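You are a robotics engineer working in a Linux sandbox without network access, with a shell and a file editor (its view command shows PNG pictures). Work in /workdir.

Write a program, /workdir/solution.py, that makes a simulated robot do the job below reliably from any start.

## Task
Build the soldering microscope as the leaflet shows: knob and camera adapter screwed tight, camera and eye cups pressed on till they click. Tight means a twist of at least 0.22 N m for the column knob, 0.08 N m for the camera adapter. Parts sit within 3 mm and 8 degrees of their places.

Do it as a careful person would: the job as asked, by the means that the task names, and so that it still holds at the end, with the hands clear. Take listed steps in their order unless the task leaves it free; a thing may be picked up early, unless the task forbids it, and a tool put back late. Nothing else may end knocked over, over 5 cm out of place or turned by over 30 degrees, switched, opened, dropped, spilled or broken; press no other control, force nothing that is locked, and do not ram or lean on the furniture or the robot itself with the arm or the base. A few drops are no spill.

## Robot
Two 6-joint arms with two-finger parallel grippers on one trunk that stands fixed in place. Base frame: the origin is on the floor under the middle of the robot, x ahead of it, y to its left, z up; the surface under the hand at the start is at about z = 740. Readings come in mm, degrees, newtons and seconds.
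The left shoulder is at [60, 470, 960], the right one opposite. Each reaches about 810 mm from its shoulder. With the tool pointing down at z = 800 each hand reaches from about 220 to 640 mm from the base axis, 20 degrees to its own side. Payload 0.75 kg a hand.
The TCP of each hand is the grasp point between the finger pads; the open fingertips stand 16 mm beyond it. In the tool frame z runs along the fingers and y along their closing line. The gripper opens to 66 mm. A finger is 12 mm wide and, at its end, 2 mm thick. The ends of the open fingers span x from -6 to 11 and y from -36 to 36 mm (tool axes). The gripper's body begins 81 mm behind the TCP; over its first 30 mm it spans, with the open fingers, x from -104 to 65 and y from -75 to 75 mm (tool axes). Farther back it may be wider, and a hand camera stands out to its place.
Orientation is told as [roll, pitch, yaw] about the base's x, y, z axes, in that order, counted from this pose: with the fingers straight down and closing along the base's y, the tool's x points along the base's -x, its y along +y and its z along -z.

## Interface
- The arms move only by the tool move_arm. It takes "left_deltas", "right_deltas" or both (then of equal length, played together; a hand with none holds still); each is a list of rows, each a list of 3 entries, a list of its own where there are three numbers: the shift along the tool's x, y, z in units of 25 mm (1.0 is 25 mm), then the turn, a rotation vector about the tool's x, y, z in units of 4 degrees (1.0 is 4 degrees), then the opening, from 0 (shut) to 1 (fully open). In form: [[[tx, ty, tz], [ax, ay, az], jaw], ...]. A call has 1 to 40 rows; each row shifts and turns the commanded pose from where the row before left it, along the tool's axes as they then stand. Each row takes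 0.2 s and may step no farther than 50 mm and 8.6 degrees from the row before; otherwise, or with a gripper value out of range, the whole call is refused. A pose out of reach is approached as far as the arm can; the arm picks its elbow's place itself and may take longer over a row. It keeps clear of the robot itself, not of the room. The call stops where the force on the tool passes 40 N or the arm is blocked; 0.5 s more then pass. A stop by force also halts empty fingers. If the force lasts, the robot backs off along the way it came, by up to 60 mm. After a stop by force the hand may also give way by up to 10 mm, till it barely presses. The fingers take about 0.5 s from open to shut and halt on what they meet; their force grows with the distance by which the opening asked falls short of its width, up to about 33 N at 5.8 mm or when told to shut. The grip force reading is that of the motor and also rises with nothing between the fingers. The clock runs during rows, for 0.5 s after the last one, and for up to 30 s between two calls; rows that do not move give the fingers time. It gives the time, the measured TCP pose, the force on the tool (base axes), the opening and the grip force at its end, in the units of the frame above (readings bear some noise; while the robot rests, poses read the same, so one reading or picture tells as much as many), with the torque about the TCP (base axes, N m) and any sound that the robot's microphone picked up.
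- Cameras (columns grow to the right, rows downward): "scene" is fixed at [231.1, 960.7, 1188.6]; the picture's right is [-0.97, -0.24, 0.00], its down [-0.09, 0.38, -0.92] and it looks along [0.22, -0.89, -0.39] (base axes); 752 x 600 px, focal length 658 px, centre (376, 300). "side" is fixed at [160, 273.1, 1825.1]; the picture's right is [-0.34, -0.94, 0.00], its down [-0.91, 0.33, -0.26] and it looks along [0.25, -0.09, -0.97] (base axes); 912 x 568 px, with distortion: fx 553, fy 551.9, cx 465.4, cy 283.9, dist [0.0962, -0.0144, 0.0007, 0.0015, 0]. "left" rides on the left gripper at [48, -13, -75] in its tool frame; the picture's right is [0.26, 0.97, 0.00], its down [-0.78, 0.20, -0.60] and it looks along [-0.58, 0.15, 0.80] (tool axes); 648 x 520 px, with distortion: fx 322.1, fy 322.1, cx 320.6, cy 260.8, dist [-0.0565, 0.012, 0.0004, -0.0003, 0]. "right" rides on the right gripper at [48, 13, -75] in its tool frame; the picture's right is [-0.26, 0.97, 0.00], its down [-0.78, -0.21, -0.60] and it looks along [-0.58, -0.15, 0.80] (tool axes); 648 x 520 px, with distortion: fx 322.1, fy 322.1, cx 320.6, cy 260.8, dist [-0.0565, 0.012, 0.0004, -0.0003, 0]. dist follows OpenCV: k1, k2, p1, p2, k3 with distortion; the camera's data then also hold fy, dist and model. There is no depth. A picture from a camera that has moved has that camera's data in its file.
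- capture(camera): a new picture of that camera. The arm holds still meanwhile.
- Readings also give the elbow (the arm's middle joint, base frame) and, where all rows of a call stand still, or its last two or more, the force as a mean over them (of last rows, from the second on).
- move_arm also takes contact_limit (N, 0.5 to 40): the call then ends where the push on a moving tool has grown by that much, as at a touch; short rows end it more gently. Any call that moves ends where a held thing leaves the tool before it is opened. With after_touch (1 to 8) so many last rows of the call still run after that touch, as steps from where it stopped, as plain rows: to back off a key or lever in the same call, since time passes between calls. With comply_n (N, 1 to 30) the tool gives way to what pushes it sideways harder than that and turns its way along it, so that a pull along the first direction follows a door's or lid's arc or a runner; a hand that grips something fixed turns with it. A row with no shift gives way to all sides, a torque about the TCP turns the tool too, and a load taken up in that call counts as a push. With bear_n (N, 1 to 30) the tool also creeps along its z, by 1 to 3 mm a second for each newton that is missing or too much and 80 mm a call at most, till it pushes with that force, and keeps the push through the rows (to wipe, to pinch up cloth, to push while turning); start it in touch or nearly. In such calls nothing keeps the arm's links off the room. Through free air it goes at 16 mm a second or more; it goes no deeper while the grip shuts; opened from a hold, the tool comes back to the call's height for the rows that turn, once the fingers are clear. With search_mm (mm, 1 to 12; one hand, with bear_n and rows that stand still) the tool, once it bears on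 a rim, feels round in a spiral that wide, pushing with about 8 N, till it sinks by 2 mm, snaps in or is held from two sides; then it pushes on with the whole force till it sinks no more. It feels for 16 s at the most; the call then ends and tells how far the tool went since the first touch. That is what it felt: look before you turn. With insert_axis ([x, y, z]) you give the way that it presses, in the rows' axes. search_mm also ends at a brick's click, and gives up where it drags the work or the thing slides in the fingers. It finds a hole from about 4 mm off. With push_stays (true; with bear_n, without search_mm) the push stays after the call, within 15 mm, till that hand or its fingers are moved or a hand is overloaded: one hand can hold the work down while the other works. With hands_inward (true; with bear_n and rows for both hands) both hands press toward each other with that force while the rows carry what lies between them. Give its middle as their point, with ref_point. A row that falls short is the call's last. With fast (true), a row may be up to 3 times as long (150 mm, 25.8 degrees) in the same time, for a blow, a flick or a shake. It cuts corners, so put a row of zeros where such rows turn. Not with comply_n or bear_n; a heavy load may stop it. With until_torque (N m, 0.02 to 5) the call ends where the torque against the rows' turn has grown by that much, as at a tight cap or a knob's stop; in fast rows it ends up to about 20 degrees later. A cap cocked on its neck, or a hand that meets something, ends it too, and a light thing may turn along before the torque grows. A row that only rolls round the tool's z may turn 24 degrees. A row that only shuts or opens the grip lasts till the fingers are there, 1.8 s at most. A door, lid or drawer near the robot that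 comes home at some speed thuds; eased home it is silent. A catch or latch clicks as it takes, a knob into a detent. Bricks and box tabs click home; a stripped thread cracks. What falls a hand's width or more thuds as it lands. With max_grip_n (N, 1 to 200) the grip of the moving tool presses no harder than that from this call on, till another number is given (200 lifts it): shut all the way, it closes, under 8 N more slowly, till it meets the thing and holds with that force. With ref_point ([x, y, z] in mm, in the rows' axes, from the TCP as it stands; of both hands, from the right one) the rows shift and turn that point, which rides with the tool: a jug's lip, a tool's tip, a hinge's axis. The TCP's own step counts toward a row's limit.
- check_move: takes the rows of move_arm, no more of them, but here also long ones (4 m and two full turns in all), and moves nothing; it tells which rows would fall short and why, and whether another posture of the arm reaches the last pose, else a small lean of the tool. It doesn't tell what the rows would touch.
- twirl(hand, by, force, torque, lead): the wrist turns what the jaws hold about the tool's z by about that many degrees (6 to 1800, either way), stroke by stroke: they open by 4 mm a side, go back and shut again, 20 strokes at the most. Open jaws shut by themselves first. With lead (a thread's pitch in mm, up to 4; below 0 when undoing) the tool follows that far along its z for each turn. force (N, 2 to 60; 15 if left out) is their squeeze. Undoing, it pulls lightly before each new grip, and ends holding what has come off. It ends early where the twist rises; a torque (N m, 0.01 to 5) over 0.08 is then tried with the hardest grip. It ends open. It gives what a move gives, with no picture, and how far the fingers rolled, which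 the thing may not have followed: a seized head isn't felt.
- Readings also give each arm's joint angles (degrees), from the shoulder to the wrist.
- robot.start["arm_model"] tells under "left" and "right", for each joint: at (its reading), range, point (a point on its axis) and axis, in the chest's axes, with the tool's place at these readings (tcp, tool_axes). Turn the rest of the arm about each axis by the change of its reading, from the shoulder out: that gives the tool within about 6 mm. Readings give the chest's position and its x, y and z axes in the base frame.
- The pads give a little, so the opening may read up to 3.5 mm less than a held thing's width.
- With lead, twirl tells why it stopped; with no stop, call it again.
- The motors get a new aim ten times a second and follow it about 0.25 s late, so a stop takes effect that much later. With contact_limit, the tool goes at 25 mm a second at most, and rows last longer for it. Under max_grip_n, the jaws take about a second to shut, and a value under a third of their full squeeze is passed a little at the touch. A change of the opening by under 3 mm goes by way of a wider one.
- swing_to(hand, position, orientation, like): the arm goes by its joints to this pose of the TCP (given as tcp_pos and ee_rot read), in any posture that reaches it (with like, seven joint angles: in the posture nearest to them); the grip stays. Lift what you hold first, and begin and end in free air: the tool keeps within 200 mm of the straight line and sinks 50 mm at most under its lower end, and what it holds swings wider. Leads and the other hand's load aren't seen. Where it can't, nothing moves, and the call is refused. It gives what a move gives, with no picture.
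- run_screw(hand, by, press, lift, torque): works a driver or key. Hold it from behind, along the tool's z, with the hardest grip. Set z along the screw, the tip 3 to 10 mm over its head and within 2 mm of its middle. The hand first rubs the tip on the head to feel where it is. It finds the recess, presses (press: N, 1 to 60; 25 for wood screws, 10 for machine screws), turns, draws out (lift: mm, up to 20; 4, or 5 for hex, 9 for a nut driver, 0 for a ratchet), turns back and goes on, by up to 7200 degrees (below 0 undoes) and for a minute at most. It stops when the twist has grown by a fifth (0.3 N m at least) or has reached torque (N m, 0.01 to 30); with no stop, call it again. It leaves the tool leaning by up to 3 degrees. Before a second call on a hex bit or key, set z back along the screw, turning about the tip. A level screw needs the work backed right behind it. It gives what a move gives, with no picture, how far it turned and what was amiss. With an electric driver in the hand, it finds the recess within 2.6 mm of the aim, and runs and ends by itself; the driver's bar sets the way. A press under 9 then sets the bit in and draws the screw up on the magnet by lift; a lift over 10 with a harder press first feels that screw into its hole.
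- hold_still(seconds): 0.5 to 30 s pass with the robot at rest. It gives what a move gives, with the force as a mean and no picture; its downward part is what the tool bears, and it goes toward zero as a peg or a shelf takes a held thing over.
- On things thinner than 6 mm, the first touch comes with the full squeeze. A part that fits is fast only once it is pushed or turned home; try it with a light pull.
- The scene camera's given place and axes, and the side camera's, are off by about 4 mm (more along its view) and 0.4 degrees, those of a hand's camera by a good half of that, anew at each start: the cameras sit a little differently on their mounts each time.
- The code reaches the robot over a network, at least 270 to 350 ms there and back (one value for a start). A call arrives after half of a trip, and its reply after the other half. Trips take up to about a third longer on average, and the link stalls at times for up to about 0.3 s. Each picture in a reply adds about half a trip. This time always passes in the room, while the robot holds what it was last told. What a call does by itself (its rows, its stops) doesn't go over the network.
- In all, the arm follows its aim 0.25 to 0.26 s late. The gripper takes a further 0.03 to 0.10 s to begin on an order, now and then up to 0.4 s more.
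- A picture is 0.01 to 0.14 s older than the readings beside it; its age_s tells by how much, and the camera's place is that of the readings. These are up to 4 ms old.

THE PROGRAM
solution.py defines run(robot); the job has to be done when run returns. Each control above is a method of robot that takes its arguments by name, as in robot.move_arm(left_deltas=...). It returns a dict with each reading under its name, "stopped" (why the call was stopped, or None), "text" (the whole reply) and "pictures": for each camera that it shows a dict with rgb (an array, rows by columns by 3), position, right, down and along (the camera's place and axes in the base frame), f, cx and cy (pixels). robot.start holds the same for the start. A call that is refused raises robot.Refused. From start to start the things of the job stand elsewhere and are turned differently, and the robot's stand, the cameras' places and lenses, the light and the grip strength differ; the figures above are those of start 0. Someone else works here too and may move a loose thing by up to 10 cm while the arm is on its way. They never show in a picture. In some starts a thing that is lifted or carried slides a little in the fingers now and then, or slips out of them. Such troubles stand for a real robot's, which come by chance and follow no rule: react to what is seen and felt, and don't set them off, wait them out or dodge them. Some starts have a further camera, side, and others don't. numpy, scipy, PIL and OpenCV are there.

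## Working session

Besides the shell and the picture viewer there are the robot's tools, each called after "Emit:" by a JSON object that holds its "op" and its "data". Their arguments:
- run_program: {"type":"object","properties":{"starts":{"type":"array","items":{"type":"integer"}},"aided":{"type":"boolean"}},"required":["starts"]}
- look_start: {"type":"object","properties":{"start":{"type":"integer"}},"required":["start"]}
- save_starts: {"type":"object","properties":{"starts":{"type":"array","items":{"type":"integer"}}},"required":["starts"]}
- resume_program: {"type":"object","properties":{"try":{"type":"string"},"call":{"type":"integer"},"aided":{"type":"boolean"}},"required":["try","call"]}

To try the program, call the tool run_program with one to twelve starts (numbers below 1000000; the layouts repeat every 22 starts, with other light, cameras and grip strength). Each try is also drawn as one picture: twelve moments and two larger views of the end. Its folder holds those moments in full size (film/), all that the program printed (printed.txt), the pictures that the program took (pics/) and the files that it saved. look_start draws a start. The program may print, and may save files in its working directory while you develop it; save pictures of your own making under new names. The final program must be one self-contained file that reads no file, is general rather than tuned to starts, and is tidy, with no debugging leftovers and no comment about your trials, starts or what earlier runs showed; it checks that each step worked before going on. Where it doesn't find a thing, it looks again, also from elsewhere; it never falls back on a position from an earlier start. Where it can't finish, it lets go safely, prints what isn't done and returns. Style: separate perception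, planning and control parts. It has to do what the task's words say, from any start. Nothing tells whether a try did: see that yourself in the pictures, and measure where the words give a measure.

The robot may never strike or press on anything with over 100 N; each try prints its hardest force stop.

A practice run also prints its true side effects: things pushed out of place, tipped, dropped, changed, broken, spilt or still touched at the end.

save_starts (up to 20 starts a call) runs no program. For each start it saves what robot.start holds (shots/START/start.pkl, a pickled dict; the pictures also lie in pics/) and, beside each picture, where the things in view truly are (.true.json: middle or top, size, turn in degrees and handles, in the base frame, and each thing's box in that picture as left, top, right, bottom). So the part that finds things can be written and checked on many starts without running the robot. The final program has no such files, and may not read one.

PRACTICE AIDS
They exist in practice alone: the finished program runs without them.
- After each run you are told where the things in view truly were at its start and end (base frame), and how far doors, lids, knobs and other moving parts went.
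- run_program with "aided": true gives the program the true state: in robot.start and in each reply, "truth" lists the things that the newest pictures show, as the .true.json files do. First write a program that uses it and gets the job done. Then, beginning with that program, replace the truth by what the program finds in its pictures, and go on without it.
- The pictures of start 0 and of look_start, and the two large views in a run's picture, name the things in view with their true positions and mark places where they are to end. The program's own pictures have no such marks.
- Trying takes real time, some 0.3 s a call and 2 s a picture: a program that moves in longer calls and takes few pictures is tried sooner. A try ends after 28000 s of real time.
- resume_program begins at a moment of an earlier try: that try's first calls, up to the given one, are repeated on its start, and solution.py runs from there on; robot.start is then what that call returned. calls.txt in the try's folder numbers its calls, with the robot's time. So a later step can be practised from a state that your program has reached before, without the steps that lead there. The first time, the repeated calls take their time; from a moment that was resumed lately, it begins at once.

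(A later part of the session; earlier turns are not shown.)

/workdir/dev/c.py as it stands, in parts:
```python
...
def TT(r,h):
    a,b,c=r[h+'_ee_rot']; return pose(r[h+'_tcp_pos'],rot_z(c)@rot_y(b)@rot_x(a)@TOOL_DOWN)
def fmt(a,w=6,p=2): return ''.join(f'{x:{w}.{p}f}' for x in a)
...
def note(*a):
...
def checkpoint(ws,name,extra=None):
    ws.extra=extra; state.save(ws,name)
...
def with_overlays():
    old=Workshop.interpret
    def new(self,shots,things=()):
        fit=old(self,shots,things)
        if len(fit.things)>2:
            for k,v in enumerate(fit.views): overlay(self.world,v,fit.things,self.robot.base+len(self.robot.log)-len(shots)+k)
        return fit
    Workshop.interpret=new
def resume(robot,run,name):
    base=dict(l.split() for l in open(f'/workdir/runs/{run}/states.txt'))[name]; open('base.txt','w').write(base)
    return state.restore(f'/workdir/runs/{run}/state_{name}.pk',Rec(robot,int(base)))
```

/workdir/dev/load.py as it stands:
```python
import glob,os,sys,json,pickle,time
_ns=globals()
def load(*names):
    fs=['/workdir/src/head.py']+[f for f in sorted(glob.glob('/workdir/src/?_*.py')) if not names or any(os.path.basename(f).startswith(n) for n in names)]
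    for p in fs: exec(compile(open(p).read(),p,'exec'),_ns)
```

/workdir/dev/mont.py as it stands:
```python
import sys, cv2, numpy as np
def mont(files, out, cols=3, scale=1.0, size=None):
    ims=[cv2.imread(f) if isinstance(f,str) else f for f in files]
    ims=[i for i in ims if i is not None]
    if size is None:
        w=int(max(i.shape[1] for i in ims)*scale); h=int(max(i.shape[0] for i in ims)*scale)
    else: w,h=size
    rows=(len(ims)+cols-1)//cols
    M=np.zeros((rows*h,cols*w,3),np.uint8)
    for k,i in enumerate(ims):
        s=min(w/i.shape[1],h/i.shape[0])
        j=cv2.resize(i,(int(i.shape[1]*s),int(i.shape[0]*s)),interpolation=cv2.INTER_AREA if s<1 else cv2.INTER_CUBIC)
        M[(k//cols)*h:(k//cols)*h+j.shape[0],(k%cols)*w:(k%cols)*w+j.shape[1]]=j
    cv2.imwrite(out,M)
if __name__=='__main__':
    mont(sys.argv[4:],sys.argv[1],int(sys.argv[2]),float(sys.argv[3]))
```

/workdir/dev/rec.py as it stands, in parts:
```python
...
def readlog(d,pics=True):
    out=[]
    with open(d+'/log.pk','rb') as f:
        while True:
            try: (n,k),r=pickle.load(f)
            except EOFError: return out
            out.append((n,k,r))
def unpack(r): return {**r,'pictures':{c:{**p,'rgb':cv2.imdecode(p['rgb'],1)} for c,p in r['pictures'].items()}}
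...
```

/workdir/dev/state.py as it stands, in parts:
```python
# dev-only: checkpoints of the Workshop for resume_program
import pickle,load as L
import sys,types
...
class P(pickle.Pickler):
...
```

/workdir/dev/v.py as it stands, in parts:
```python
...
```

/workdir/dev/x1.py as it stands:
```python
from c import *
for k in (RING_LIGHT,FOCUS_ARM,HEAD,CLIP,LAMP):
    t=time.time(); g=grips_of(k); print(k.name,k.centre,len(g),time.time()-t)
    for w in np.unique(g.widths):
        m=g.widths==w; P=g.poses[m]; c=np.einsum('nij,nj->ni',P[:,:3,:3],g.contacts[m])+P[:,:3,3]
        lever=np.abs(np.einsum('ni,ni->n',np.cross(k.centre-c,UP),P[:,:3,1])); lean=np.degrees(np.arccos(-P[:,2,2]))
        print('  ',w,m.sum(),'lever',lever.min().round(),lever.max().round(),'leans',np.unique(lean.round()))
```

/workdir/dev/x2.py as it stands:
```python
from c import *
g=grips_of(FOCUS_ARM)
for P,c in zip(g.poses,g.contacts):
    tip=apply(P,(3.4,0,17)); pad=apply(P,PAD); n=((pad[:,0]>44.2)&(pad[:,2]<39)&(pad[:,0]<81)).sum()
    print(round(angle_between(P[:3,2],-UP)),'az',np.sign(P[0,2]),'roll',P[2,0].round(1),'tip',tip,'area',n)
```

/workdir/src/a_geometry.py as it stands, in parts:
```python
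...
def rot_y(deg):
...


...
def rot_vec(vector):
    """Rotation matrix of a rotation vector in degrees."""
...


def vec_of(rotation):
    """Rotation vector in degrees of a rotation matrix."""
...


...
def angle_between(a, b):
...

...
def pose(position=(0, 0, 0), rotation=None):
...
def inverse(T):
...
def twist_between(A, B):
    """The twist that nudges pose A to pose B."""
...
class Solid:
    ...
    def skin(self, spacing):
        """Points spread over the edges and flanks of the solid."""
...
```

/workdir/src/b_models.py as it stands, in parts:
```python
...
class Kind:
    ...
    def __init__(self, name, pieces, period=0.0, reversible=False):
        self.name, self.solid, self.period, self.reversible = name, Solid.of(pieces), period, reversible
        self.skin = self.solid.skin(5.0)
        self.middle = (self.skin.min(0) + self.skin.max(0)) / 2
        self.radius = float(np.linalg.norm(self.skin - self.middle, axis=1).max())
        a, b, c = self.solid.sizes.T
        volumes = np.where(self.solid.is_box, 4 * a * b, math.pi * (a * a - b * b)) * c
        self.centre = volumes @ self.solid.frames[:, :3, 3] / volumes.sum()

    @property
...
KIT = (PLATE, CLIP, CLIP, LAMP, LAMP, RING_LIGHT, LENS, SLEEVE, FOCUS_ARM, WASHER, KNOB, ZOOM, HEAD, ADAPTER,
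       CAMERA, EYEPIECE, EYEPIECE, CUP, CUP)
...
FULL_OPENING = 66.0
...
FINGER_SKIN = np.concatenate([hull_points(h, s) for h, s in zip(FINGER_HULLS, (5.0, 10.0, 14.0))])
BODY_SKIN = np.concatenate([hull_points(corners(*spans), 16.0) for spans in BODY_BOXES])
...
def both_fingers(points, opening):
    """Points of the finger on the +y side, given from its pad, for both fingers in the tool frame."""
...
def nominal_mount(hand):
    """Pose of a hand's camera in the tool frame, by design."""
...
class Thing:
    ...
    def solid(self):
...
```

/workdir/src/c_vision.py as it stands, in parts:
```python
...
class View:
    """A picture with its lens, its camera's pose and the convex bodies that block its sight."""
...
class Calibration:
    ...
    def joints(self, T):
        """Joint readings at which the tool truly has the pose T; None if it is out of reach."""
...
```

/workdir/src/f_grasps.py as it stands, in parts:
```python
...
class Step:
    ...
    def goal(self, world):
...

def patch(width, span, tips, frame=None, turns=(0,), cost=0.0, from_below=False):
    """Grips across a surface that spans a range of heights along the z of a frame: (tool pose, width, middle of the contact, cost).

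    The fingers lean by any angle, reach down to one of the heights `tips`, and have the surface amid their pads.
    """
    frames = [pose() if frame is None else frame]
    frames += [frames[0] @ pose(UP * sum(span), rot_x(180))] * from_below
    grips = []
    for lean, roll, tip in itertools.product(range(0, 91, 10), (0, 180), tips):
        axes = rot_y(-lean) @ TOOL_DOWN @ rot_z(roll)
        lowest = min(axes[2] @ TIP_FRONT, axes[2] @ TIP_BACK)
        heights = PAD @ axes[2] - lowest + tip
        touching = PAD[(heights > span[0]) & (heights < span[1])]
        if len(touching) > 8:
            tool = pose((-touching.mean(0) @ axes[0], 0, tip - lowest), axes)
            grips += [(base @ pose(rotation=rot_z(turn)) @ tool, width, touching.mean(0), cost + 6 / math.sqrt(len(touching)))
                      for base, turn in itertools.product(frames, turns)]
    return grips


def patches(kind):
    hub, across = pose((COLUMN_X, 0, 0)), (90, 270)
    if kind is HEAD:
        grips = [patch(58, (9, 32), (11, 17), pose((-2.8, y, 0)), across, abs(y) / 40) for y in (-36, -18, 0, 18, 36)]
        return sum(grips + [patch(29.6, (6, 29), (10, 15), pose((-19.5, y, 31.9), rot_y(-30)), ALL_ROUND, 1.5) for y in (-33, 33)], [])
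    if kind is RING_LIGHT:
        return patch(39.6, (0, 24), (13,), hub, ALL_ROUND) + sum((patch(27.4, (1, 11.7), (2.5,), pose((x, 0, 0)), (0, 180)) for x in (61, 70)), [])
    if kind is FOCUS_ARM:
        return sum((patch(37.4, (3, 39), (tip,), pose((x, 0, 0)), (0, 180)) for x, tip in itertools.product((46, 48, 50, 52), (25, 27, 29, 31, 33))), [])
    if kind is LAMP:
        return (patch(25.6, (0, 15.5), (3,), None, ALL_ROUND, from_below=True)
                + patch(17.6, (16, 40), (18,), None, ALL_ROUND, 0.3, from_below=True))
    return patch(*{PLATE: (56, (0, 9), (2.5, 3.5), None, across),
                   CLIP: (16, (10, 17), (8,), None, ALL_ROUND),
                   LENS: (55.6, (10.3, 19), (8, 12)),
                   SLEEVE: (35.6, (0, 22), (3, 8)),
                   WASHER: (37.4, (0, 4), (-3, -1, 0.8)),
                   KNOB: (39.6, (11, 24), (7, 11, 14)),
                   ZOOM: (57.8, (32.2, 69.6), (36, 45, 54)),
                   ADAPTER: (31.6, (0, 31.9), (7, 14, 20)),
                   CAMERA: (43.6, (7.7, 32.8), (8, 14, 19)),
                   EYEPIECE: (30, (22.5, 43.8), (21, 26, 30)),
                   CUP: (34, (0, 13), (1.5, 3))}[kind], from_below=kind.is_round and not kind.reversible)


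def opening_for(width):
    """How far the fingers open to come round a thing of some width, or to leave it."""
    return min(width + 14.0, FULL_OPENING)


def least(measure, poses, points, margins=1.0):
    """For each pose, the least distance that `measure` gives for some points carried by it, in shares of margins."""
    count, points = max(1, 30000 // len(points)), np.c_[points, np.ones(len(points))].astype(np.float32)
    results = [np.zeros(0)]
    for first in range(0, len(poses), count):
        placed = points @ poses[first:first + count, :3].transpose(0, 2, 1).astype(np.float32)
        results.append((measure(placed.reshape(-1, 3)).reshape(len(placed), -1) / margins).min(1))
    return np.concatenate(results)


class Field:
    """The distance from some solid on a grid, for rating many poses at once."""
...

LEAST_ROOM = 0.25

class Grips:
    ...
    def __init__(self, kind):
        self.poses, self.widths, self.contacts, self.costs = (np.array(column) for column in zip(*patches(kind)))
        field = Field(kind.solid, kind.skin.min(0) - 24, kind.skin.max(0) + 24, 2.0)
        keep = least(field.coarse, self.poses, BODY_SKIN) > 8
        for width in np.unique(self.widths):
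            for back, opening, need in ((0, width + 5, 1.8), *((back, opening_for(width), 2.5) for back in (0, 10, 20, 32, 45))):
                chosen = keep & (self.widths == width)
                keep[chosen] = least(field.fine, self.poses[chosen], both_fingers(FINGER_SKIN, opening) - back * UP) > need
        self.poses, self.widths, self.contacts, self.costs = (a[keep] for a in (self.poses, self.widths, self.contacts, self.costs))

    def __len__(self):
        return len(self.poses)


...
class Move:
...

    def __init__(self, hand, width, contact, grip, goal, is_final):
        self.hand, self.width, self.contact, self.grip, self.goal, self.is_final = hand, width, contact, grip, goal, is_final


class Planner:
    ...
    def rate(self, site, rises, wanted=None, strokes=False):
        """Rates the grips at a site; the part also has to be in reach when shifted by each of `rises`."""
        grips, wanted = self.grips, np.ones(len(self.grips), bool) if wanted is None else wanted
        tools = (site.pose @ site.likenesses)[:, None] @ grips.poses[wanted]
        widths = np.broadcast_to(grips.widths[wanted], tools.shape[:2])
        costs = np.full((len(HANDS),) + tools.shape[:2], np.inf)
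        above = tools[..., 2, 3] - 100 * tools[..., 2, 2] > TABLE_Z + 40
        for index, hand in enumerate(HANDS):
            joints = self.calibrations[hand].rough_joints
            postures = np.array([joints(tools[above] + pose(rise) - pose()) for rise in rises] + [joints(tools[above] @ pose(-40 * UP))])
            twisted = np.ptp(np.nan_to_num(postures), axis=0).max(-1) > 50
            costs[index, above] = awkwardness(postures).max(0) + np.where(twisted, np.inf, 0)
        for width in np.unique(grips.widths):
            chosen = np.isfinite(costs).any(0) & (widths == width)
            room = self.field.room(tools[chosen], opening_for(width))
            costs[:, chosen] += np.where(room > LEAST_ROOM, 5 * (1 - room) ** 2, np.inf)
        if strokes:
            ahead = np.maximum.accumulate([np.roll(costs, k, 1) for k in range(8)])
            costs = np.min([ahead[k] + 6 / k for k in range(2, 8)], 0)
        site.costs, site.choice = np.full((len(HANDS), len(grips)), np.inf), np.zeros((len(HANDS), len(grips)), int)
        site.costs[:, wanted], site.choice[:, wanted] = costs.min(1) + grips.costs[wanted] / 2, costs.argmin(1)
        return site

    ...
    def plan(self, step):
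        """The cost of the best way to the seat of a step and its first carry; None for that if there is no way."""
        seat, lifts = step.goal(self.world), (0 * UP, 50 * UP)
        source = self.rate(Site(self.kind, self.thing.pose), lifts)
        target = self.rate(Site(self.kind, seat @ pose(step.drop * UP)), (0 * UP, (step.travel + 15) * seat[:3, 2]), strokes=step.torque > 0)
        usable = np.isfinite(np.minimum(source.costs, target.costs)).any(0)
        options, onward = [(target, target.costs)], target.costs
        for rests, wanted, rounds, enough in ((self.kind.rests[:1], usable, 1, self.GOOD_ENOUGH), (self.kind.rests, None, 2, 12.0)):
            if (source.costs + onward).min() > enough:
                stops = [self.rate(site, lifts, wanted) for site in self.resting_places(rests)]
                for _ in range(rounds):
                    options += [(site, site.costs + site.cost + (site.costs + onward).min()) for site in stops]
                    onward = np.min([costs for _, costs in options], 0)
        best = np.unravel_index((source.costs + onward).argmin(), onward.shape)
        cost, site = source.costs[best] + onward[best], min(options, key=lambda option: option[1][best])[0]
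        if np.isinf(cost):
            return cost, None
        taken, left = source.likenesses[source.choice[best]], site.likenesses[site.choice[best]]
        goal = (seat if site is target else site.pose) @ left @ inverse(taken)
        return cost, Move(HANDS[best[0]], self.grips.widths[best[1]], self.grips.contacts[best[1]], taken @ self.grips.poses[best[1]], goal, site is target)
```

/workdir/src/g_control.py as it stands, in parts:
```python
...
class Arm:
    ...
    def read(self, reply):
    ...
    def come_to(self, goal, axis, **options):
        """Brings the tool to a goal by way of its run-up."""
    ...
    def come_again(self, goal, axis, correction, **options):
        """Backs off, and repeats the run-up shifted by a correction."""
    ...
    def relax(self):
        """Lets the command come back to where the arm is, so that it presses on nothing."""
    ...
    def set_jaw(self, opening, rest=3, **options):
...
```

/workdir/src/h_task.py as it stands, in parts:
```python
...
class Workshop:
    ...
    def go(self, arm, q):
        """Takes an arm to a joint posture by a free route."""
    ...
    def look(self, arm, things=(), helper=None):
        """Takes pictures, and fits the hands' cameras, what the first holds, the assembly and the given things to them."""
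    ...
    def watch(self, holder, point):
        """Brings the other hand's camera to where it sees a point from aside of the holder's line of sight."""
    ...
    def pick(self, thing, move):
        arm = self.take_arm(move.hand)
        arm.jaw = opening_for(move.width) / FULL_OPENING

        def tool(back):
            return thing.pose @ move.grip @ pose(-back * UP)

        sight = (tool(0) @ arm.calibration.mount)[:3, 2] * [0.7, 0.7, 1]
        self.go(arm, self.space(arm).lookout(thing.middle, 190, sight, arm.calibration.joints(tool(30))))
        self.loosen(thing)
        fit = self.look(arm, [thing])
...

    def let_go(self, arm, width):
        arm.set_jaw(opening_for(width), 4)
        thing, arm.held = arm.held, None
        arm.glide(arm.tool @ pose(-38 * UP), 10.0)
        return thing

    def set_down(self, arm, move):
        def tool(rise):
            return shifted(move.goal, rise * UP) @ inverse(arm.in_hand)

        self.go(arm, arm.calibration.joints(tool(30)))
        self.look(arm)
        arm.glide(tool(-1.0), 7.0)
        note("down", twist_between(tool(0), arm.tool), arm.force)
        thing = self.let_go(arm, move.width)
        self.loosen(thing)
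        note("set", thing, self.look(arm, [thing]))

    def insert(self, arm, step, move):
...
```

View /workdir/view/a.png

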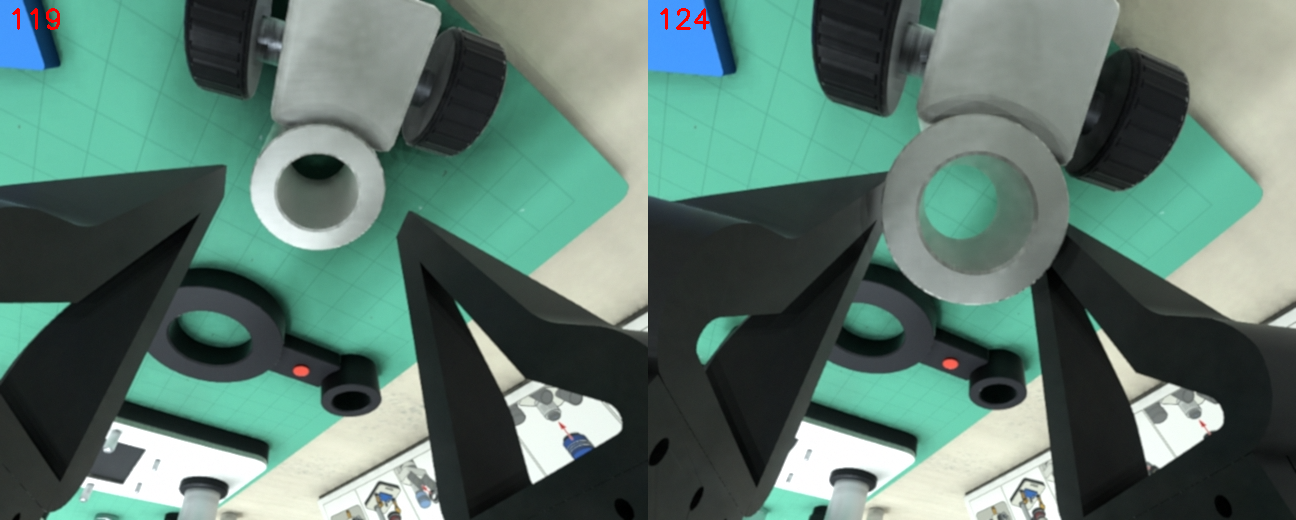

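```bash
cd /workdir; python - <<'E'
p='src/f_grasps.py'; s=open(p).read()
s=s.replace('''        return sum((patch(37.4, (3, 39), (tip,), pose((x, 0, 0)), (0, 180)) for x, tip in itertools.product((46, 48, 50, 52), (25, 27, 29, 31, 33))), [])
''','''        return patch(37.4, (8, 23), (14.5,), pose((63.2, 0, 21.6), rot_y(-47)), (0, 180), slack=8.0)
''')
s=s.replace("cost=0.0, from_below=False):","cost=0.0, from_below=False, slack=14.0):")
s=s.replace("@ tool, width, touching.mean(0), cost + 6 / math.sqrt(len(touching)))","@ tool, width, min(width + slack, FULL_OPENING), touching.mean(0),\n                       cost + 6 / math.sqrt(len(touching)))")
s=s.replace("(tool pose, width, middle of the contact, cost)","(tool pose, width, opening, contact, cost)")
a=s.index("def opening_for"); b=s.index("def least(")
s=s[:a]+s[b:]
a=s.index("        self.poses, self.widths, self.contacts, self.costs = (np.array"); b=s.index("    def __len__(self):\n        return len(self.poses)")
s=s[:a]+'''        poses, widths, openings, contacts, costs = (np.array(column) for column in zip(*patches(kind)))
        field = Field(kind.solid, kind.skin.min(0) - 24, kind.skin.max(0) + 24, 2.0)
        middles = np.einsum("nij,nj->ni", poses[:, :3, :3], contacts) + poses[:, :3, 3]
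        twists = kind.weight * np.abs((np.cross(kind.centre - middles, UP) * poses[:, :3, 1]).sum(1))
        keep = (least(field.coarse, poses, BODY_SKIN) > 8) & (twists < GRIP_TWIST)
        for width, opening in np.unique(np.c_[widths, openings], axis=0):
            for back, gap in ((0, width + 5), *((back, opening) for back in (0, 10, 20, 32, 45))):
                chosen = keep & (widths == width)
                keep[chosen] = least(field.fine, poses[chosen], both_fingers(FINGER_SKIN, gap) - back * UP) > (2.5 if gap > width + 8 else 0.5)
        self.poses, self.widths, self.openings, self.contacts = poses[keep], widths[keep], openings[keep], contacts[keep]
        self.costs = (costs + 2 * (twists / GRIP_TWIST) ** 2)[keep]

'''+s[b:]
s=s.replace("LEAST_ROOM = 0.25","LEAST_ROOM, GRIP_TWIST = 0.25, 37.0")
s=s.replace('''        widths = np.broadcast_to(grips.widths[wanted], tools.shape[:2])''','''        openings = np.broadcast_to(grips.openings[wanted], tools.shape[:2])''')
s=s.replace('''        for width in np.unique(grips.widths):
            chosen = np.isfinite(costs).any(0) & (widths == width)
            room = self.field.room(tools[chosen], opening_for(width))''','''        for opening in np.unique(grips.openings):
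            chosen = np.isfinite(costs).any(0) & (openings == opening)
            room = self.field.room(tools[chosen], opening)''')
s=s.replace('''    def __init__(self, hand, width, contact, grip, goal, is_final):
        self.hand, self.width, self.contact, self.grip, self.goal, self.is_final = hand, width, contact, grip, goal, is_final''','''    def __init__(self, hand, grips, index, likeness, goal, is_final):
        self.hand, self.grip, self.goal, self.is_final = hand, likeness @ grips.poses[index], goal, is_final
        self.width, self.opening, self.contact = grips.widths[index], grips.openings[index], grips.contacts[index]''')
s=s.replace("self.grips.widths[best[1]], self.grips.contacts[best[1]], taken @ self.grips.poses[best[1]], goal","self.grips, best[1], taken, goal")
open(p,'w').write(s)
p='src/b_models.py'; s=open(p).read()
s=s.replace('''        self.centre = volumes @ self.solid.frames[:, :3, 3] / volumes.sum()
''','''        self.centre, self.weight = volumes @ self.solid.frames[:, :3, 3] / volumes.sum(), 2e-5 * volumes.sum()
''')
open(p,'w').write(s)
p='src/h_task.py'; s=open(p).read()
s=s.replace("arm.jaw = opening_for(move.width) / FULL_OPENING","arm.jaw = move.opening / FULL_OPENING")
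s=s.replace("def let_go(self, arm, width):\n        arm.set_jaw(opening_for(width), 4)","def let_go(self, arm, opening):\n        arm.relax()\n        arm.set_jaw(opening, 4)")
s=s.replace("self.let_go(arm, move.width)","self.let_go(arm, move.opening)")
open(p,'w').write(s)
E
cd dev; python x1.py; python x2.py; python - <<'E'
from c import *
for k in KIT: print(k.name, round(k.weight,2), end='; ')
E
cd ..; cat > dev/ins.py <<'E'
from c import *
class Ins:
    def __init__(s,w,arm,step,move):
        s.w,s.arm,s.step,s.thing=w,arm,step,step.thing
        s.turn=inverse(step.goal(w.world))@move.goal
        s.own=inverse(s.turn)@pose(step.mouth)
    def gate(s): return s.step.goal(s.w.world)@pose(s.step.mouth+s.step.travel*UP)
    def state(s): return inverse(s.gate())@s.thing.pose@s.own
    def off(s): return s.state()[:3,3]
    def lean(s): return vec_of(s.state()[:3,:3])
    def tool(s,off,tilt=(0,0,0)): return s.gate()@pose(off,rot_vec(tilt))@inverse(s.arm.in_hand@s.own)
    def n(s,*a): note(*a,s.off(),s.lean(),s.arm.force,s.arm.stopped or '')
E
cat > solution.py <<'E'
import sys; sys.path.insert(0,'/workdir/dev')
from ins import *
with_overlays()
def run(robot):
    w=resume(robot,'017_start34','stock')
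    step=w.steps[7]; move=w.plan(step); note(move.hand,move.is_final,angle_between((move.goal @ move.grip)[:3, 2], -UP)); arm=w.pick(step.thing,move); I=Ins(w,arm,step,move); thing=I.thing
    w.go(arm, arm.calibration.joints(I.tool(25*UP)))
    I.n('above',thing,w.look(arm))
    helper=w.watch(arm,I.gate()[:3,3])
    I.n('two',thing,w.look(arm,(),helper))
    arm.come_to(I.tool(6*UP),UP); I.n('came')
    I.n('two',thing,w.look(arm,(),helper)); checkpoint(w,'hover',move)
    rng=np.random.default_rng(0); corr=np.r_[-I.off()[:2],-3-I.off()[2]]
    for k in range(24):
        arm.come_again(I.tool(-3*UP),UP,corr); I.n('try',corr)
        if k%6==5: I.n('two',thing,w.look(arm,(),helper))
        corr=np.r_[rng.normal(size=2)*.5-.6*I.off()[:2],0]
E
```

```text
ring light [29.27  0.    8.77] 49 0.27738380432128906
   27.4 37 lever 32.0 41.0 leans [ 0. 10. 20. 30. 40. 50.]
   39.6 12 lever 34.0 34.0 leans [10. 40. 50. 60.]
focus arm [55.12  0.   17.94] 23 0.16336941719055176
   37.4 23 lever 6.0 7.0 leans [ 3.  7. 13. 17. 23. 27. 37. 47. 57. 67. 77.]
prism head [-4.23  0.   21.48] 392 1.483886957168579
   29.6 380 lever 1.0 13.0 leans [15. 16. 20. 21. 22. 24. 26. 27. 29. 30. 34. 35. 36. 38. 39. 42. 43. 45. 46. 48. 49. 51. 55. 58. 60. 64. 67. 69. 73. 76. 77. 87.]
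   58.0 12 lever 0.0 0.0 leans [ 0. 10. 90.]
stage clip [-3.82  0.    8.98] 278 0.7142515182495117
   16 278 lever 1.0 4.0 leans [ 0. 10. 20. 30. 40. 50. 60. 70. 80. 90.]
spot lamp [ 1.29  0.   31.24] 1235 2.3216006755828857
   17.6 365 lever 0.0 1.0 leans [  0.  10.  20.  30.  40.  50.  60.  70.  80.  90. 100. 110. 120. 130. 140. 150. 160. 170. 180.]
   25.6 870 lever 0.0 1.0 leans [  0.  10.  20.  30.  40.  50.  60.  70.  80.  90. 100. 110. 120. 130. 140. 150. 160. 170. 180.]
47 az 1.0 roll -0.7 tip [52.12  0.   31.71] area 91
47 az 1.0 roll 0.7 tip [52.34 -0.   31.95] area 89
47 az 1.0 roll 0.7 tip [52.34  0.   31.95] area 89
47 az 1.0 roll -0.7 tip [52.12 -0.   31.71] area 91
57 az 1.0 roll -0.8 tip [52.27  0.   33.13] area 80
37 az 1.0 roll 0.6 tip [50.94  0.   31.7 ] area 80
57 az 1.0 roll 0.8 tip [53.33  0.   32.76] area 94
37 az 1.0 roll -0.6 tip [51.37 -0.   30.67] area 93
67 az 1.0 roll -0.9 tip [52.35  0.   34.41] area 72
27 az 1.0 roll 0.5 tip [49.66  0.   31.53] area 71
67 az 1.0 roll 0.9 tip [53.47  0.   34.19] area 85
27 az 1.0 roll -0.5 tip [49.96 -0.   30.43] area 89
17 az 1.0 roll 0.3 tip [48.34  0.   31.21] area 67
77 az 1.0 roll 1.0 tip [53.71  0.   35.66] area 80
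17 az 1.0 roll -0.3 tip [48.51  0.   30.08] area 81
7 az 1.0 roll 0.1 tip [47.01  0.   30.75] area 67
7 az 1.0 roll -0.1 tip [46.83  0.   29.4 ] area 79
3 az -1.0 roll -0.1 tip [45.53  0.   29.98] area 67
3 az -1.0 roll 0.1 tip [44.45  0.   27.85] area 83
13 az -1.0 roll -0.2 tip [43.38  0.   28.3 ] area 79
13 az -1.0 roll 0.2 tip [42.66  0.   26.78] area 96
23 az -1.0 roll -0.4 tip [42.09  0.   27.34] area 98
23 az -1.0 roll 0.4 tip [41.65  0.   26.35] area 124
stage plate 0.5; stage clip 0.03; stage clip 0.03; spot lamp 0.23; spot lamp 0.23; ring light 0.86; guard lens 0.37; spacer sleeve 0.1; focus arm 1.66; column washer 0.02; column knob 0.27; zoom body 1.68; prism head 2.62; camera adapter 0.24; camera 0.4; eyepiece 0.27; eyepiece 0.27; eye cup 0.06; eye cup 0.06; 
```

Emit:
{"op": "resume_program", "data": {"try": "runs/017_start34", "call": 58}}

```text
start 34: the program ran to its end; ended at 261 s after 49 calls; force stops 0; side effects: ms spacer is still touched; picture: runs/018_start34/film.png
truly, at the start (base frame, mm): blue stage plate middle [314.0, 388.0, 753.0], turned 153.0 degrees; stage clip middle [550.0, 459.0, 748.0], turned 115.0 degrees; stage clip middle [594.0, 201.0, 748.0], turned 2.0 degrees; yellow spot lamp middle [269.0, -87.0, 782.0], turned 56.0 degrees; yellow spot lamp middle [381.0, -167.0, 782.0], turned 157.0 degrees; ring light middle [460.0, 205.0, 761.0], turned -90.0 degrees; red guard lens middle [347.0, -377.0, 758.0], turned -58.0 degrees; brass spacer sleeve middle [423.0, -354.0, 760.0], turned 120.0 degrees; focus arm middle [463.0, 325.0, 771.0], turned -90.0 degrees; black column washer middle [272.0, -272.0, 758.0], turned -90.0 degrees; zoom body middle [308.0, -171.0, 788.0], turned 165.0 degrees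; prism head middle [518.0, -331.0, 781.0], turned -89.0 degrees; eyepiece middle [417.0, -298.0, 773.0], turned 92.0 degrees; eyepiece middle [277.0, 44.0, 773.0], turned 59.0 degrees; column knob middle [314.0, -479.0, 752.0], turned -97.0 degrees; camera adapter middle [447.0, -448.0, 756.0], turned -178.0 degrees
truly, at the end (base frame, mm): blue stage plate middle [314.0, 388.0, 753.0], turned 153.0 degrees; stage clip middle [550.0, 459.0, 748.0], turned 115.0 degrees; stage clip middle [594.0, 201.0, 748.0], turned 2.0 degrees; yellow spot lamp middle [269.0, -87.0, 782.0], turned 56.0 degrees; yellow spot lamp middle [381.0, -167.0, 782.0], turned 157.0 degrees; ring light middle [460.0, 205.0, 761.0], turned -90.0 degrees; red guard lens middle [347.0, -377.0, 758.0], turned -58.0 degrees; brass spacer sleeve middle [501.0, -10.0, 960.0], turned 124.0 degrees; focus arm middle [463.0, 325.0, 771.0], turned -90.0 degrees; black column washer middle [272.0, -272.0, 758.0], turned -90.0 degrees; zoom body middle [308.0, -171.0, 788.0], turned 165.0 degrees; prism head middle [518.0, -331.0, 781.0], turned -89.0 degrees; eyepiece middle [417.0, -298.0, 773.0], turned 91.0 degrees; eyepiece middle [277.0, 44.0, 773.0], turned 59.0 degrees; column knob middle [314.0, -479.0, 752.0], turned -97.0 degrees; camera adapter middle [447.0, -448.0, 756.0], turned -178.0 degrees
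```

```bash
cd /workdir; cat runs/018_start34/notes.txt; ls runs/018_start34/ov
```

```text
58 right True 40.0
60 far [73/102 bg 46/52]
62 near [174/194 bg 11/18]
63 in (3.2 -2.1 0.8 -0.0 -0.0 -0.3)
64 in (-1.3 -0.1 0.1 -0.4 -0.2 -0.1)
65 shut 35.6 33.6
67 held [173/187 bg 18/25] (0.8 0.1 0.3 -0.1 0.5 -0.1)
69 above [172/180 bg 236/270] (1.2 -2.6 16.9) (-1.5 0.4 0.0) (-9.8 -8.1 -3.6) 
72 two [171/184 bg 237/270 | 56/65 bg 88/114] (1.2 -1.4 17.3) (-1.9 0.1 0.0) (-9.8 -8.1 -3.6) 
73 came (-0.5 1.2 -3.0) (-0.1 0.6 -0.1) (4.3 3.5 0.8) 
75 two [160/182 bg 235/280 | 58/68 bg 61/79] (-0.8 0.3 -3.3) (-0.1 0.6 -0.1) (4.3 3.5 0.8) 
76 try (0.8 -0.3 0.3) (0.2 0.7 -10.8) (-0.5 1.2 -0.2) (11.0 7.2 0.3) 
77 try (-0.1 -0.5 0.0) (-0.2 0.6 -9.8) (-0.5 1.2 -0.1) (10.2 7.6 -0.2) 
78 try (0.4 -0.3 0.0) (-0.3 0.5 -10.0) (-0.4 1.2 -0.1) (9.8 8.0 -0.8) 
79 try (-0.1 -0.1 0.0) (-0.4 0.4 -9.3) (-0.4 1.2 -0.1) (10.2 7.2 -0.8) 
80 try (0.9 0.2 0.0) (0.5 0.2 -9.2) (-0.4 1.2 -0.2) (7.2 4.5 -1.2) 
81 try (-0.7 -0.7 0.0) (-0.1 0.4 -9.3) (-0.3 1.2 -0.2) (11.1 7.2 0.4) 
83 two [137/180 bg 227/292 | 57/68 bg 54/61] (-0.1 -0.3 -9.4) (0.1 1.4 -0.2) (11.1 7.2 0.4) 
84 try (-0.2 0.2 0.0) (-0.1 0.6 -9.2) (0.2 1.4 -0.1) (9.8 7.1 0.0) 
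85 try (-1.1 -0.5 0.0) (-0.9 -0.2 -7.4) (0.1 1.2 -0.2) (8.2 6.6 0.9) 
86 try (-0.1 -0.2 0.0) (-1.5 -0.1 -7.6) (0.4 1.2 -0.1) (7.8 6.6 -0.5) 
87 try (0.6 -0.1 0.0) (-1.0 -0.4 -7.8) (0.3 1.2 -0.2) (7.7 5.7 -0.5) 
88 try (0.8 0.7 0.0) (0.3 0.1 -7.4) (0.2 1.2 -0.2) (9.0 6.1 0.6) 
89 try (-0.3 0.6 0.0) (-0.1 0.2 -8.8) (0.2 1.3 -0.3) (10.2 6.9 0.4) 
91 two [150/180 bg 223/288 | 55/67 bg 51/61] (-0.3 -0.5 -9.1) (0.2 1.1 -0.2) (10.2 6.9 0.4) 
92 try (-0.2 0.5 0.0) (-0.1 0.5 -10.7) (-0.0 1.3 -0.3) (10.0 8.0 -0.1) 
93 try (0.5 -0.2 0.0) (-0.1 0.6 -10.9) (-0.0 1.2 -0.2) (11.0 8.3 -1.2) 
94 try (-0.3 -0.8 0.0) (-0.1 0.8 -8.9) (0.2 1.1 -0.2) (10.5 8.8 0.5) 
95 try (-0.2 -0.3 0.0) (-0.7 -0.0 -8.7) (0.3 1.0 -0.1) (12.0 7.9 0.9) 
96 try (-0.1 -0.1 0.0) (-0.7 -0.0 -8.6) (0.3 1.1 -0.3) (10.3 8.1 0.4) 
97 try (0.4 0.3 0.0) (-0.3 0.2 -9.0) (0.2 1.1 -0.3) (10.3 8.0 0.4) 
99 two [152/178 bg 222/286 | 58/68 bg 50/61] (-0.3 -0.4 -9.1) (0.3 1.1 -0.2) (10.3 8.0 0.4) 
100 try (0.3 0.4 0.0) (-0.2 0.5 -9.8) (0.2 1.1 -0.2) (9.0 6.9 -1.3) 
101 try (-0.2 -0.3 0.0) (-0.0 0.4 -9.2) (0.2 1.1 -0.2) (10.7 7.9 0.4) 
102 try (0.4 0.5 0.0) (-0.1 0.5 -10.4) (0.2 1.2 -0.2) (11.6 7.2 -1.1) 
103 try (-0.6 0.5 0.0) (-0.1 0.5 -10.5) (0.1 1.2 -0.3) (10.1 6.8 -0.8) 
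104 try (0.7 0.1 0.0) (-0.1 0.8 -11.6) (0.0 1.3 -0.2) (9.9 7.4 -0.7) 
105 try (0.2 -0.6 0.0) (-0.3 1.0 -10.5) (0.1 1.2 -0.2) (10.1 7.2 -1.0) 
107 two [150/179 bg 238/289 | 58/68 bg 51/61] (-0.3 0.3 -10.3) (0.1 1.4 -0.2) (10.1 7.2 -1.0) 
106.jpg
107.jpg
60.jpg
62.jpg
67.jpg
69.jpg
71.jpg
72.jpg
74.jpg
75.jpg
82.jpg
83.jpg
90.jpg
91.jpg
98.jpg
99.jpg
```

```bash
cd /workdir/dev; python v.py 018_start34 71 72 106 107
```

```text
(no output)
```

View /workdir/view/a.png

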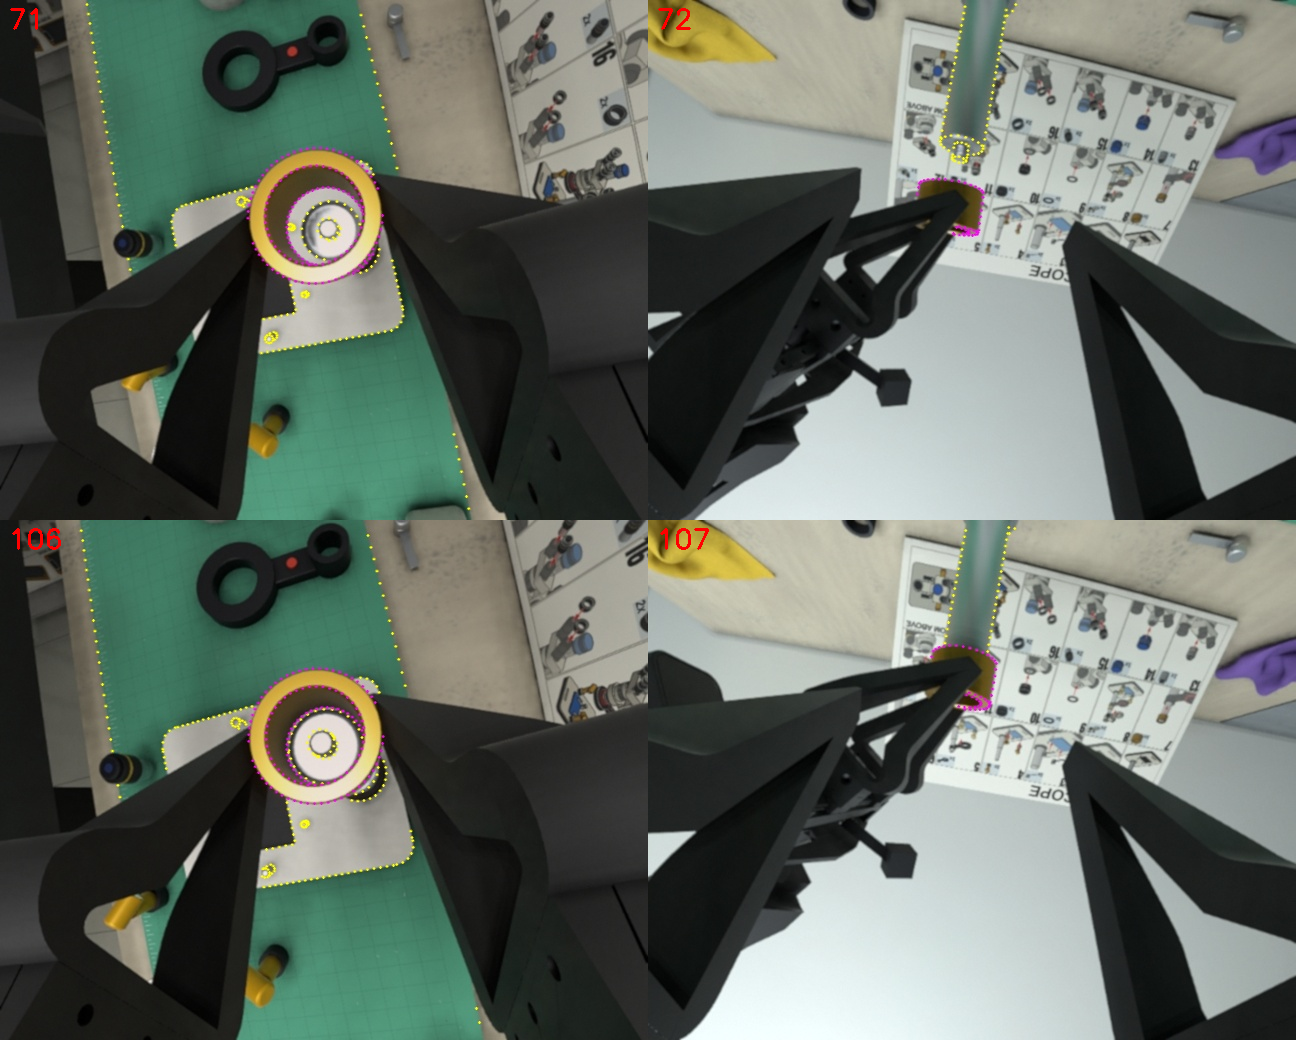

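```bash
cd /workdir/dev; cat > x3.py <<'E'
from c import *
Lg=readlog('/workdir/runs/018_start34'); h='right'
print(Lg[17][2].keys()); 
last=None
for i,(n,k,r) in enumerate(Lg):
    if n=='capture' and h in r['pictures']:
        v=View(unpack(r)['pictures'][h]); T=v.pose@inverse(nominal_mount(h)); print(58+i,'cap',fmt(twist_between(last,T)), r.get('t'), r['pictures'][h].get('age_s'))
    elif h+'_tcp_pos' in r:
        T=TT(r,h)
        if i<22: print(58+i,n,list(k),r['t'],fmt(np.delete(r[h+'_joint angles'],2),7,1),fmt(r[h+'_wrist_force'],6,1), fmt(twist_between(last,T),7,2) if last is not None else '')
        last=T
E
python x3.py
```

```text
dict_keys(['stopped', 'text', 'taken', 'pictures'])
58 start [] 118.7     3.9  -14.9  134.6    0.7   70.0    1.1    4.7  -0.1  -0.3 
59 move_arm ['right_deltas'] 122.9    13.4   21.0  100.7    7.0   66.6   32.1   -5.7  -0.8   1.2  167.90  95.80 -55.40   0.22   0.68 -24.42
60 cap  -0.04 -0.14  0.06  0.01 -0.08  0.00 None 0.039
61 move_arm ['right_deltas'] 128.7    -6.1   28.0  119.6   57.1   50.7   42.4    0.5   0.4   1.7  -11.10 -20.80 -72.50  27.46  16.64 -69.62
62 cap  -0.23 -0.59  0.06 -0.06 -0.03  0.03 None 0.033
63 move_arm ['right_deltas'] 132.3    -3.5   31.8  118.9   60.6   46.9   40.5   -3.0  -0.6   2.2    4.00  13.80 -24.10  -0.99   0.13  -0.64
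64 move_arm ['right_deltas'] 134.2    -3.0   31.4  119.9   61.1   46.1   40.0    4.1  -1.2  -3.0   -4.50   2.00  -0.80  -0.41  -0.13   0.17
65 move_arm ['right_deltas'] 136.3    -3.0   31.4  119.9   61.1   46.1   40.0    4.9  -0.1   0.2    0.00   0.20   0.30   0.00   0.00   0.00
66 move_arm ['right_deltas'] 139.1    -3.0   23.2  120.1   54.9   50.7   49.0    0.7   0.0  -4.8    0.00   0.80  50.30   0.21   0.14   0.33
67 cap   0.03 -1.11 -0.17 -0.07 -0.07  0.05 None 0.018
68 move_arm ['right_deltas'] 146.8    36.6   43.3   43.8   31.9   70.3  121.4   -9.8  -8.1  -3.6   79.60 343.50 179.70  -0.69   0.33   3.85
69 cap  -0.29 -0.82 -0.31  0.00 -0.04  0.05 None 0.044
70 move_arm ['left_deltas'] 155.1    36.6   43.4   43.5   31.9   70.2  121.4   -6.1  -4.7  -1.9   -0.20   1.10   0.30   0.10  -0.08   0.04
71 cap  -0.23 -0.61 -0.40 -0.03 -0.01  0.06 None 0.016
73 move_arm ['right_deltas'] 161.5    36.4   42.4   50.1   35.0   65.0  117.7    4.3   3.5   0.8   -1.50   1.30 -20.90   1.80   0.47  -0.22
74 cap  -0.22 -0.89  0.02 -0.02 -0.06  0.01 None 0.028
76 move_arm ['right_deltas'] 167.5    36.3   43.3   49.7   35.0   65.2  117.9   11.0   7.2   0.3    1.00  -0.30  -7.40  -0.40   0.54  -0.05
77 move_arm ['right_deltas'] 171.3    36.3   43.2   49.7   35.0   65.3  117.8   10.2   7.6  -0.2   -0.40  -0.10   1.00  -0.00  -0.00   0.10
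78 move_arm ['right_deltas'] 174.9    36.3   43.0   50.0   35.1   65.0  117.6    9.8   8.0  -0.8   -0.10  -0.20  -0.20   0.10  -0.08  -0.06
79 move_arm ['right_deltas'] 178.6    36.3   43.0   49.9   35.0   65.2  117.7   10.2   7.2  -0.8   -0.10  -0.10   0.70   0.00   0.00   0.00
82 cap  -0.07 -0.77 -0.41 -0.01 -0.02  0.07 None 0.023
90 cap  -0.25 -0.66 -0.33 -0.01 -0.02  0.08 None 0.043
98 cap   0.03 -0.58  0.16  0.04 -0.06  0.04 None 0.033
106 cap  -0.00 -0.63  0.04 -0.03 -0.05 -0.02 None 0.048
```

```bash
cd /workdir/dev; cat > x3.py <<'E'
from c import *
for run in ('017_start34','017_start35'):
  Lg=readlog('/workdir/runs/'+run)
  for h in HANDS:
    last=None; A=[];B=[]
    for i,(n,k,r) in enumerate(Lg):
        if h+'_tcp_pos' in r: last=TT(r,h)
        if h in r['pictures']:
            p=r['pictures'][h]; u,_,vt=np.linalg.svd(np.array([p['right'],p['down'],p['along']]).T); T=pose(p['position'],u@vt)@inverse(nominal_mount(h)); d=twist_between(last,T); R=T[:3,:3]
            if i==0: print(run,h,'start',fmt(d),fmt(R.T@d[:3]),p['position'],p['right'])
            A.append(np.c_[np.eye(3),R]); B.append(d[:3])
    A=np.concatenate(A); B=np.concatenate(B); x=np.linalg.lstsq(A,B,rcond=None)[0]; print('   base',fmt(x[:3]),'tool',fmt(x[3:]),'res',(B-A@x).reshape(-1,3).std(0),len(B)//3)
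E
python x3.py
```

```text
017_start34 left start   0.18 -0.26 -0.05 -0.09  0.04  0.01  -0.18 -0.26  0.05 [ 274.9  133.6 1096.6] [-0.25  0.97  0.02]
   base   0.24 -0.23  0.02 tool   0.01  0.08 -0.00 res [0.15 0.18 0.16] 43
017_start34 right start   0.06 -0.29  0.05 -0.05 -0.01  0.05  -0.06 -0.29 -0.04 [ 267.7 -148.8 1162.3] [ 0.25  0.97 -0.02]
   base  -0.07 -0.39 -0.49 tool  -0.01  0.02 -0.50 res [0.15 0.13 0.15] 31
017_start35 left start   0.01  0.01 -0.06 -0.09  0.01  0.00  -0.01  0.01  0.06 [ 299.3   54.4 1049.1] [-0.25  0.97  0.02]
   base   0.21 -0.24 -0.03 tool   0.02  0.01 -0.04 res [0.17 0.17 0.19] 44
017_start35 right start  -0.28 -0.58 -0.20 -0.01 -0.02 -0.05   0.27 -0.58  0.20 [ 404.6 -315.5 1084.9] [ 0.25  0.97 -0.01]
   base  -0.18 -0.30 -0.49 tool  -0.05 -0.07 -0.49 res [0.13 0.15 0.18] 32
```

```bash
cd /workdir/dev; cat m1.py; cat m2.py | head -40
```

```text
from c import *
def rowsum(T,rows):
    for t,a,j in rows: T=T@pose(np.array(t)*25,rot_vec(np.array(a)*4))
    return T
def trace(d,h,a,b,show=True):
    Lg=readlog(d); C=TT(Lg[0][2],h); out=[]
    for i,(n,k,r) in enumerate(Lg):
        if n=='move_arm' and h+'_deltas' in k:
            C=rowsum(C,k[h+'_deltas'])
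            if r['stopped']: C=TT(r,h)
            q=joints_for(h,TT(r,h)); qc=joints_for(h,C); out.append((i,q,qc,r))
            if a<=i<=b and show: print(i,len(k[h+'_deltas']),'q',fmt(q,8),' slack',fmt(qc-q),' d',fmt(twist_between(TT(r,h),C),6,1),r['stopped'] or '', [l for l in r['text'].split('\n') if ':' not in l[:25] or 'short' in l])
    return out
if __name__=='__main__': trace('../runs/'+sys.argv[1],sys.argv[2],int(sys.argv[3]),int(sys.argv[4]))
from c import *
Lg=readlog('../runs/'+sys.argv[1])
for b in range(3):
  for h in HANDS:
    P=np.array([r[h+'_tcp_pos'] for n,k,r in Lg[3+23*b:26+23*b]]); ax=(2,1,0)[b]
    print(h,ax,fmt(P[:,ax]-P[0,ax],5,1))
    for j in (0,1,2,4):
        Q=np.array([joints_for(h,TT(r,h))[j] for n,k,r in Lg[3+23*b:26+23*b]]); 
        if h=='left': print('    q',j+1,fmt((Q-Q[0])*100,5,0))
```

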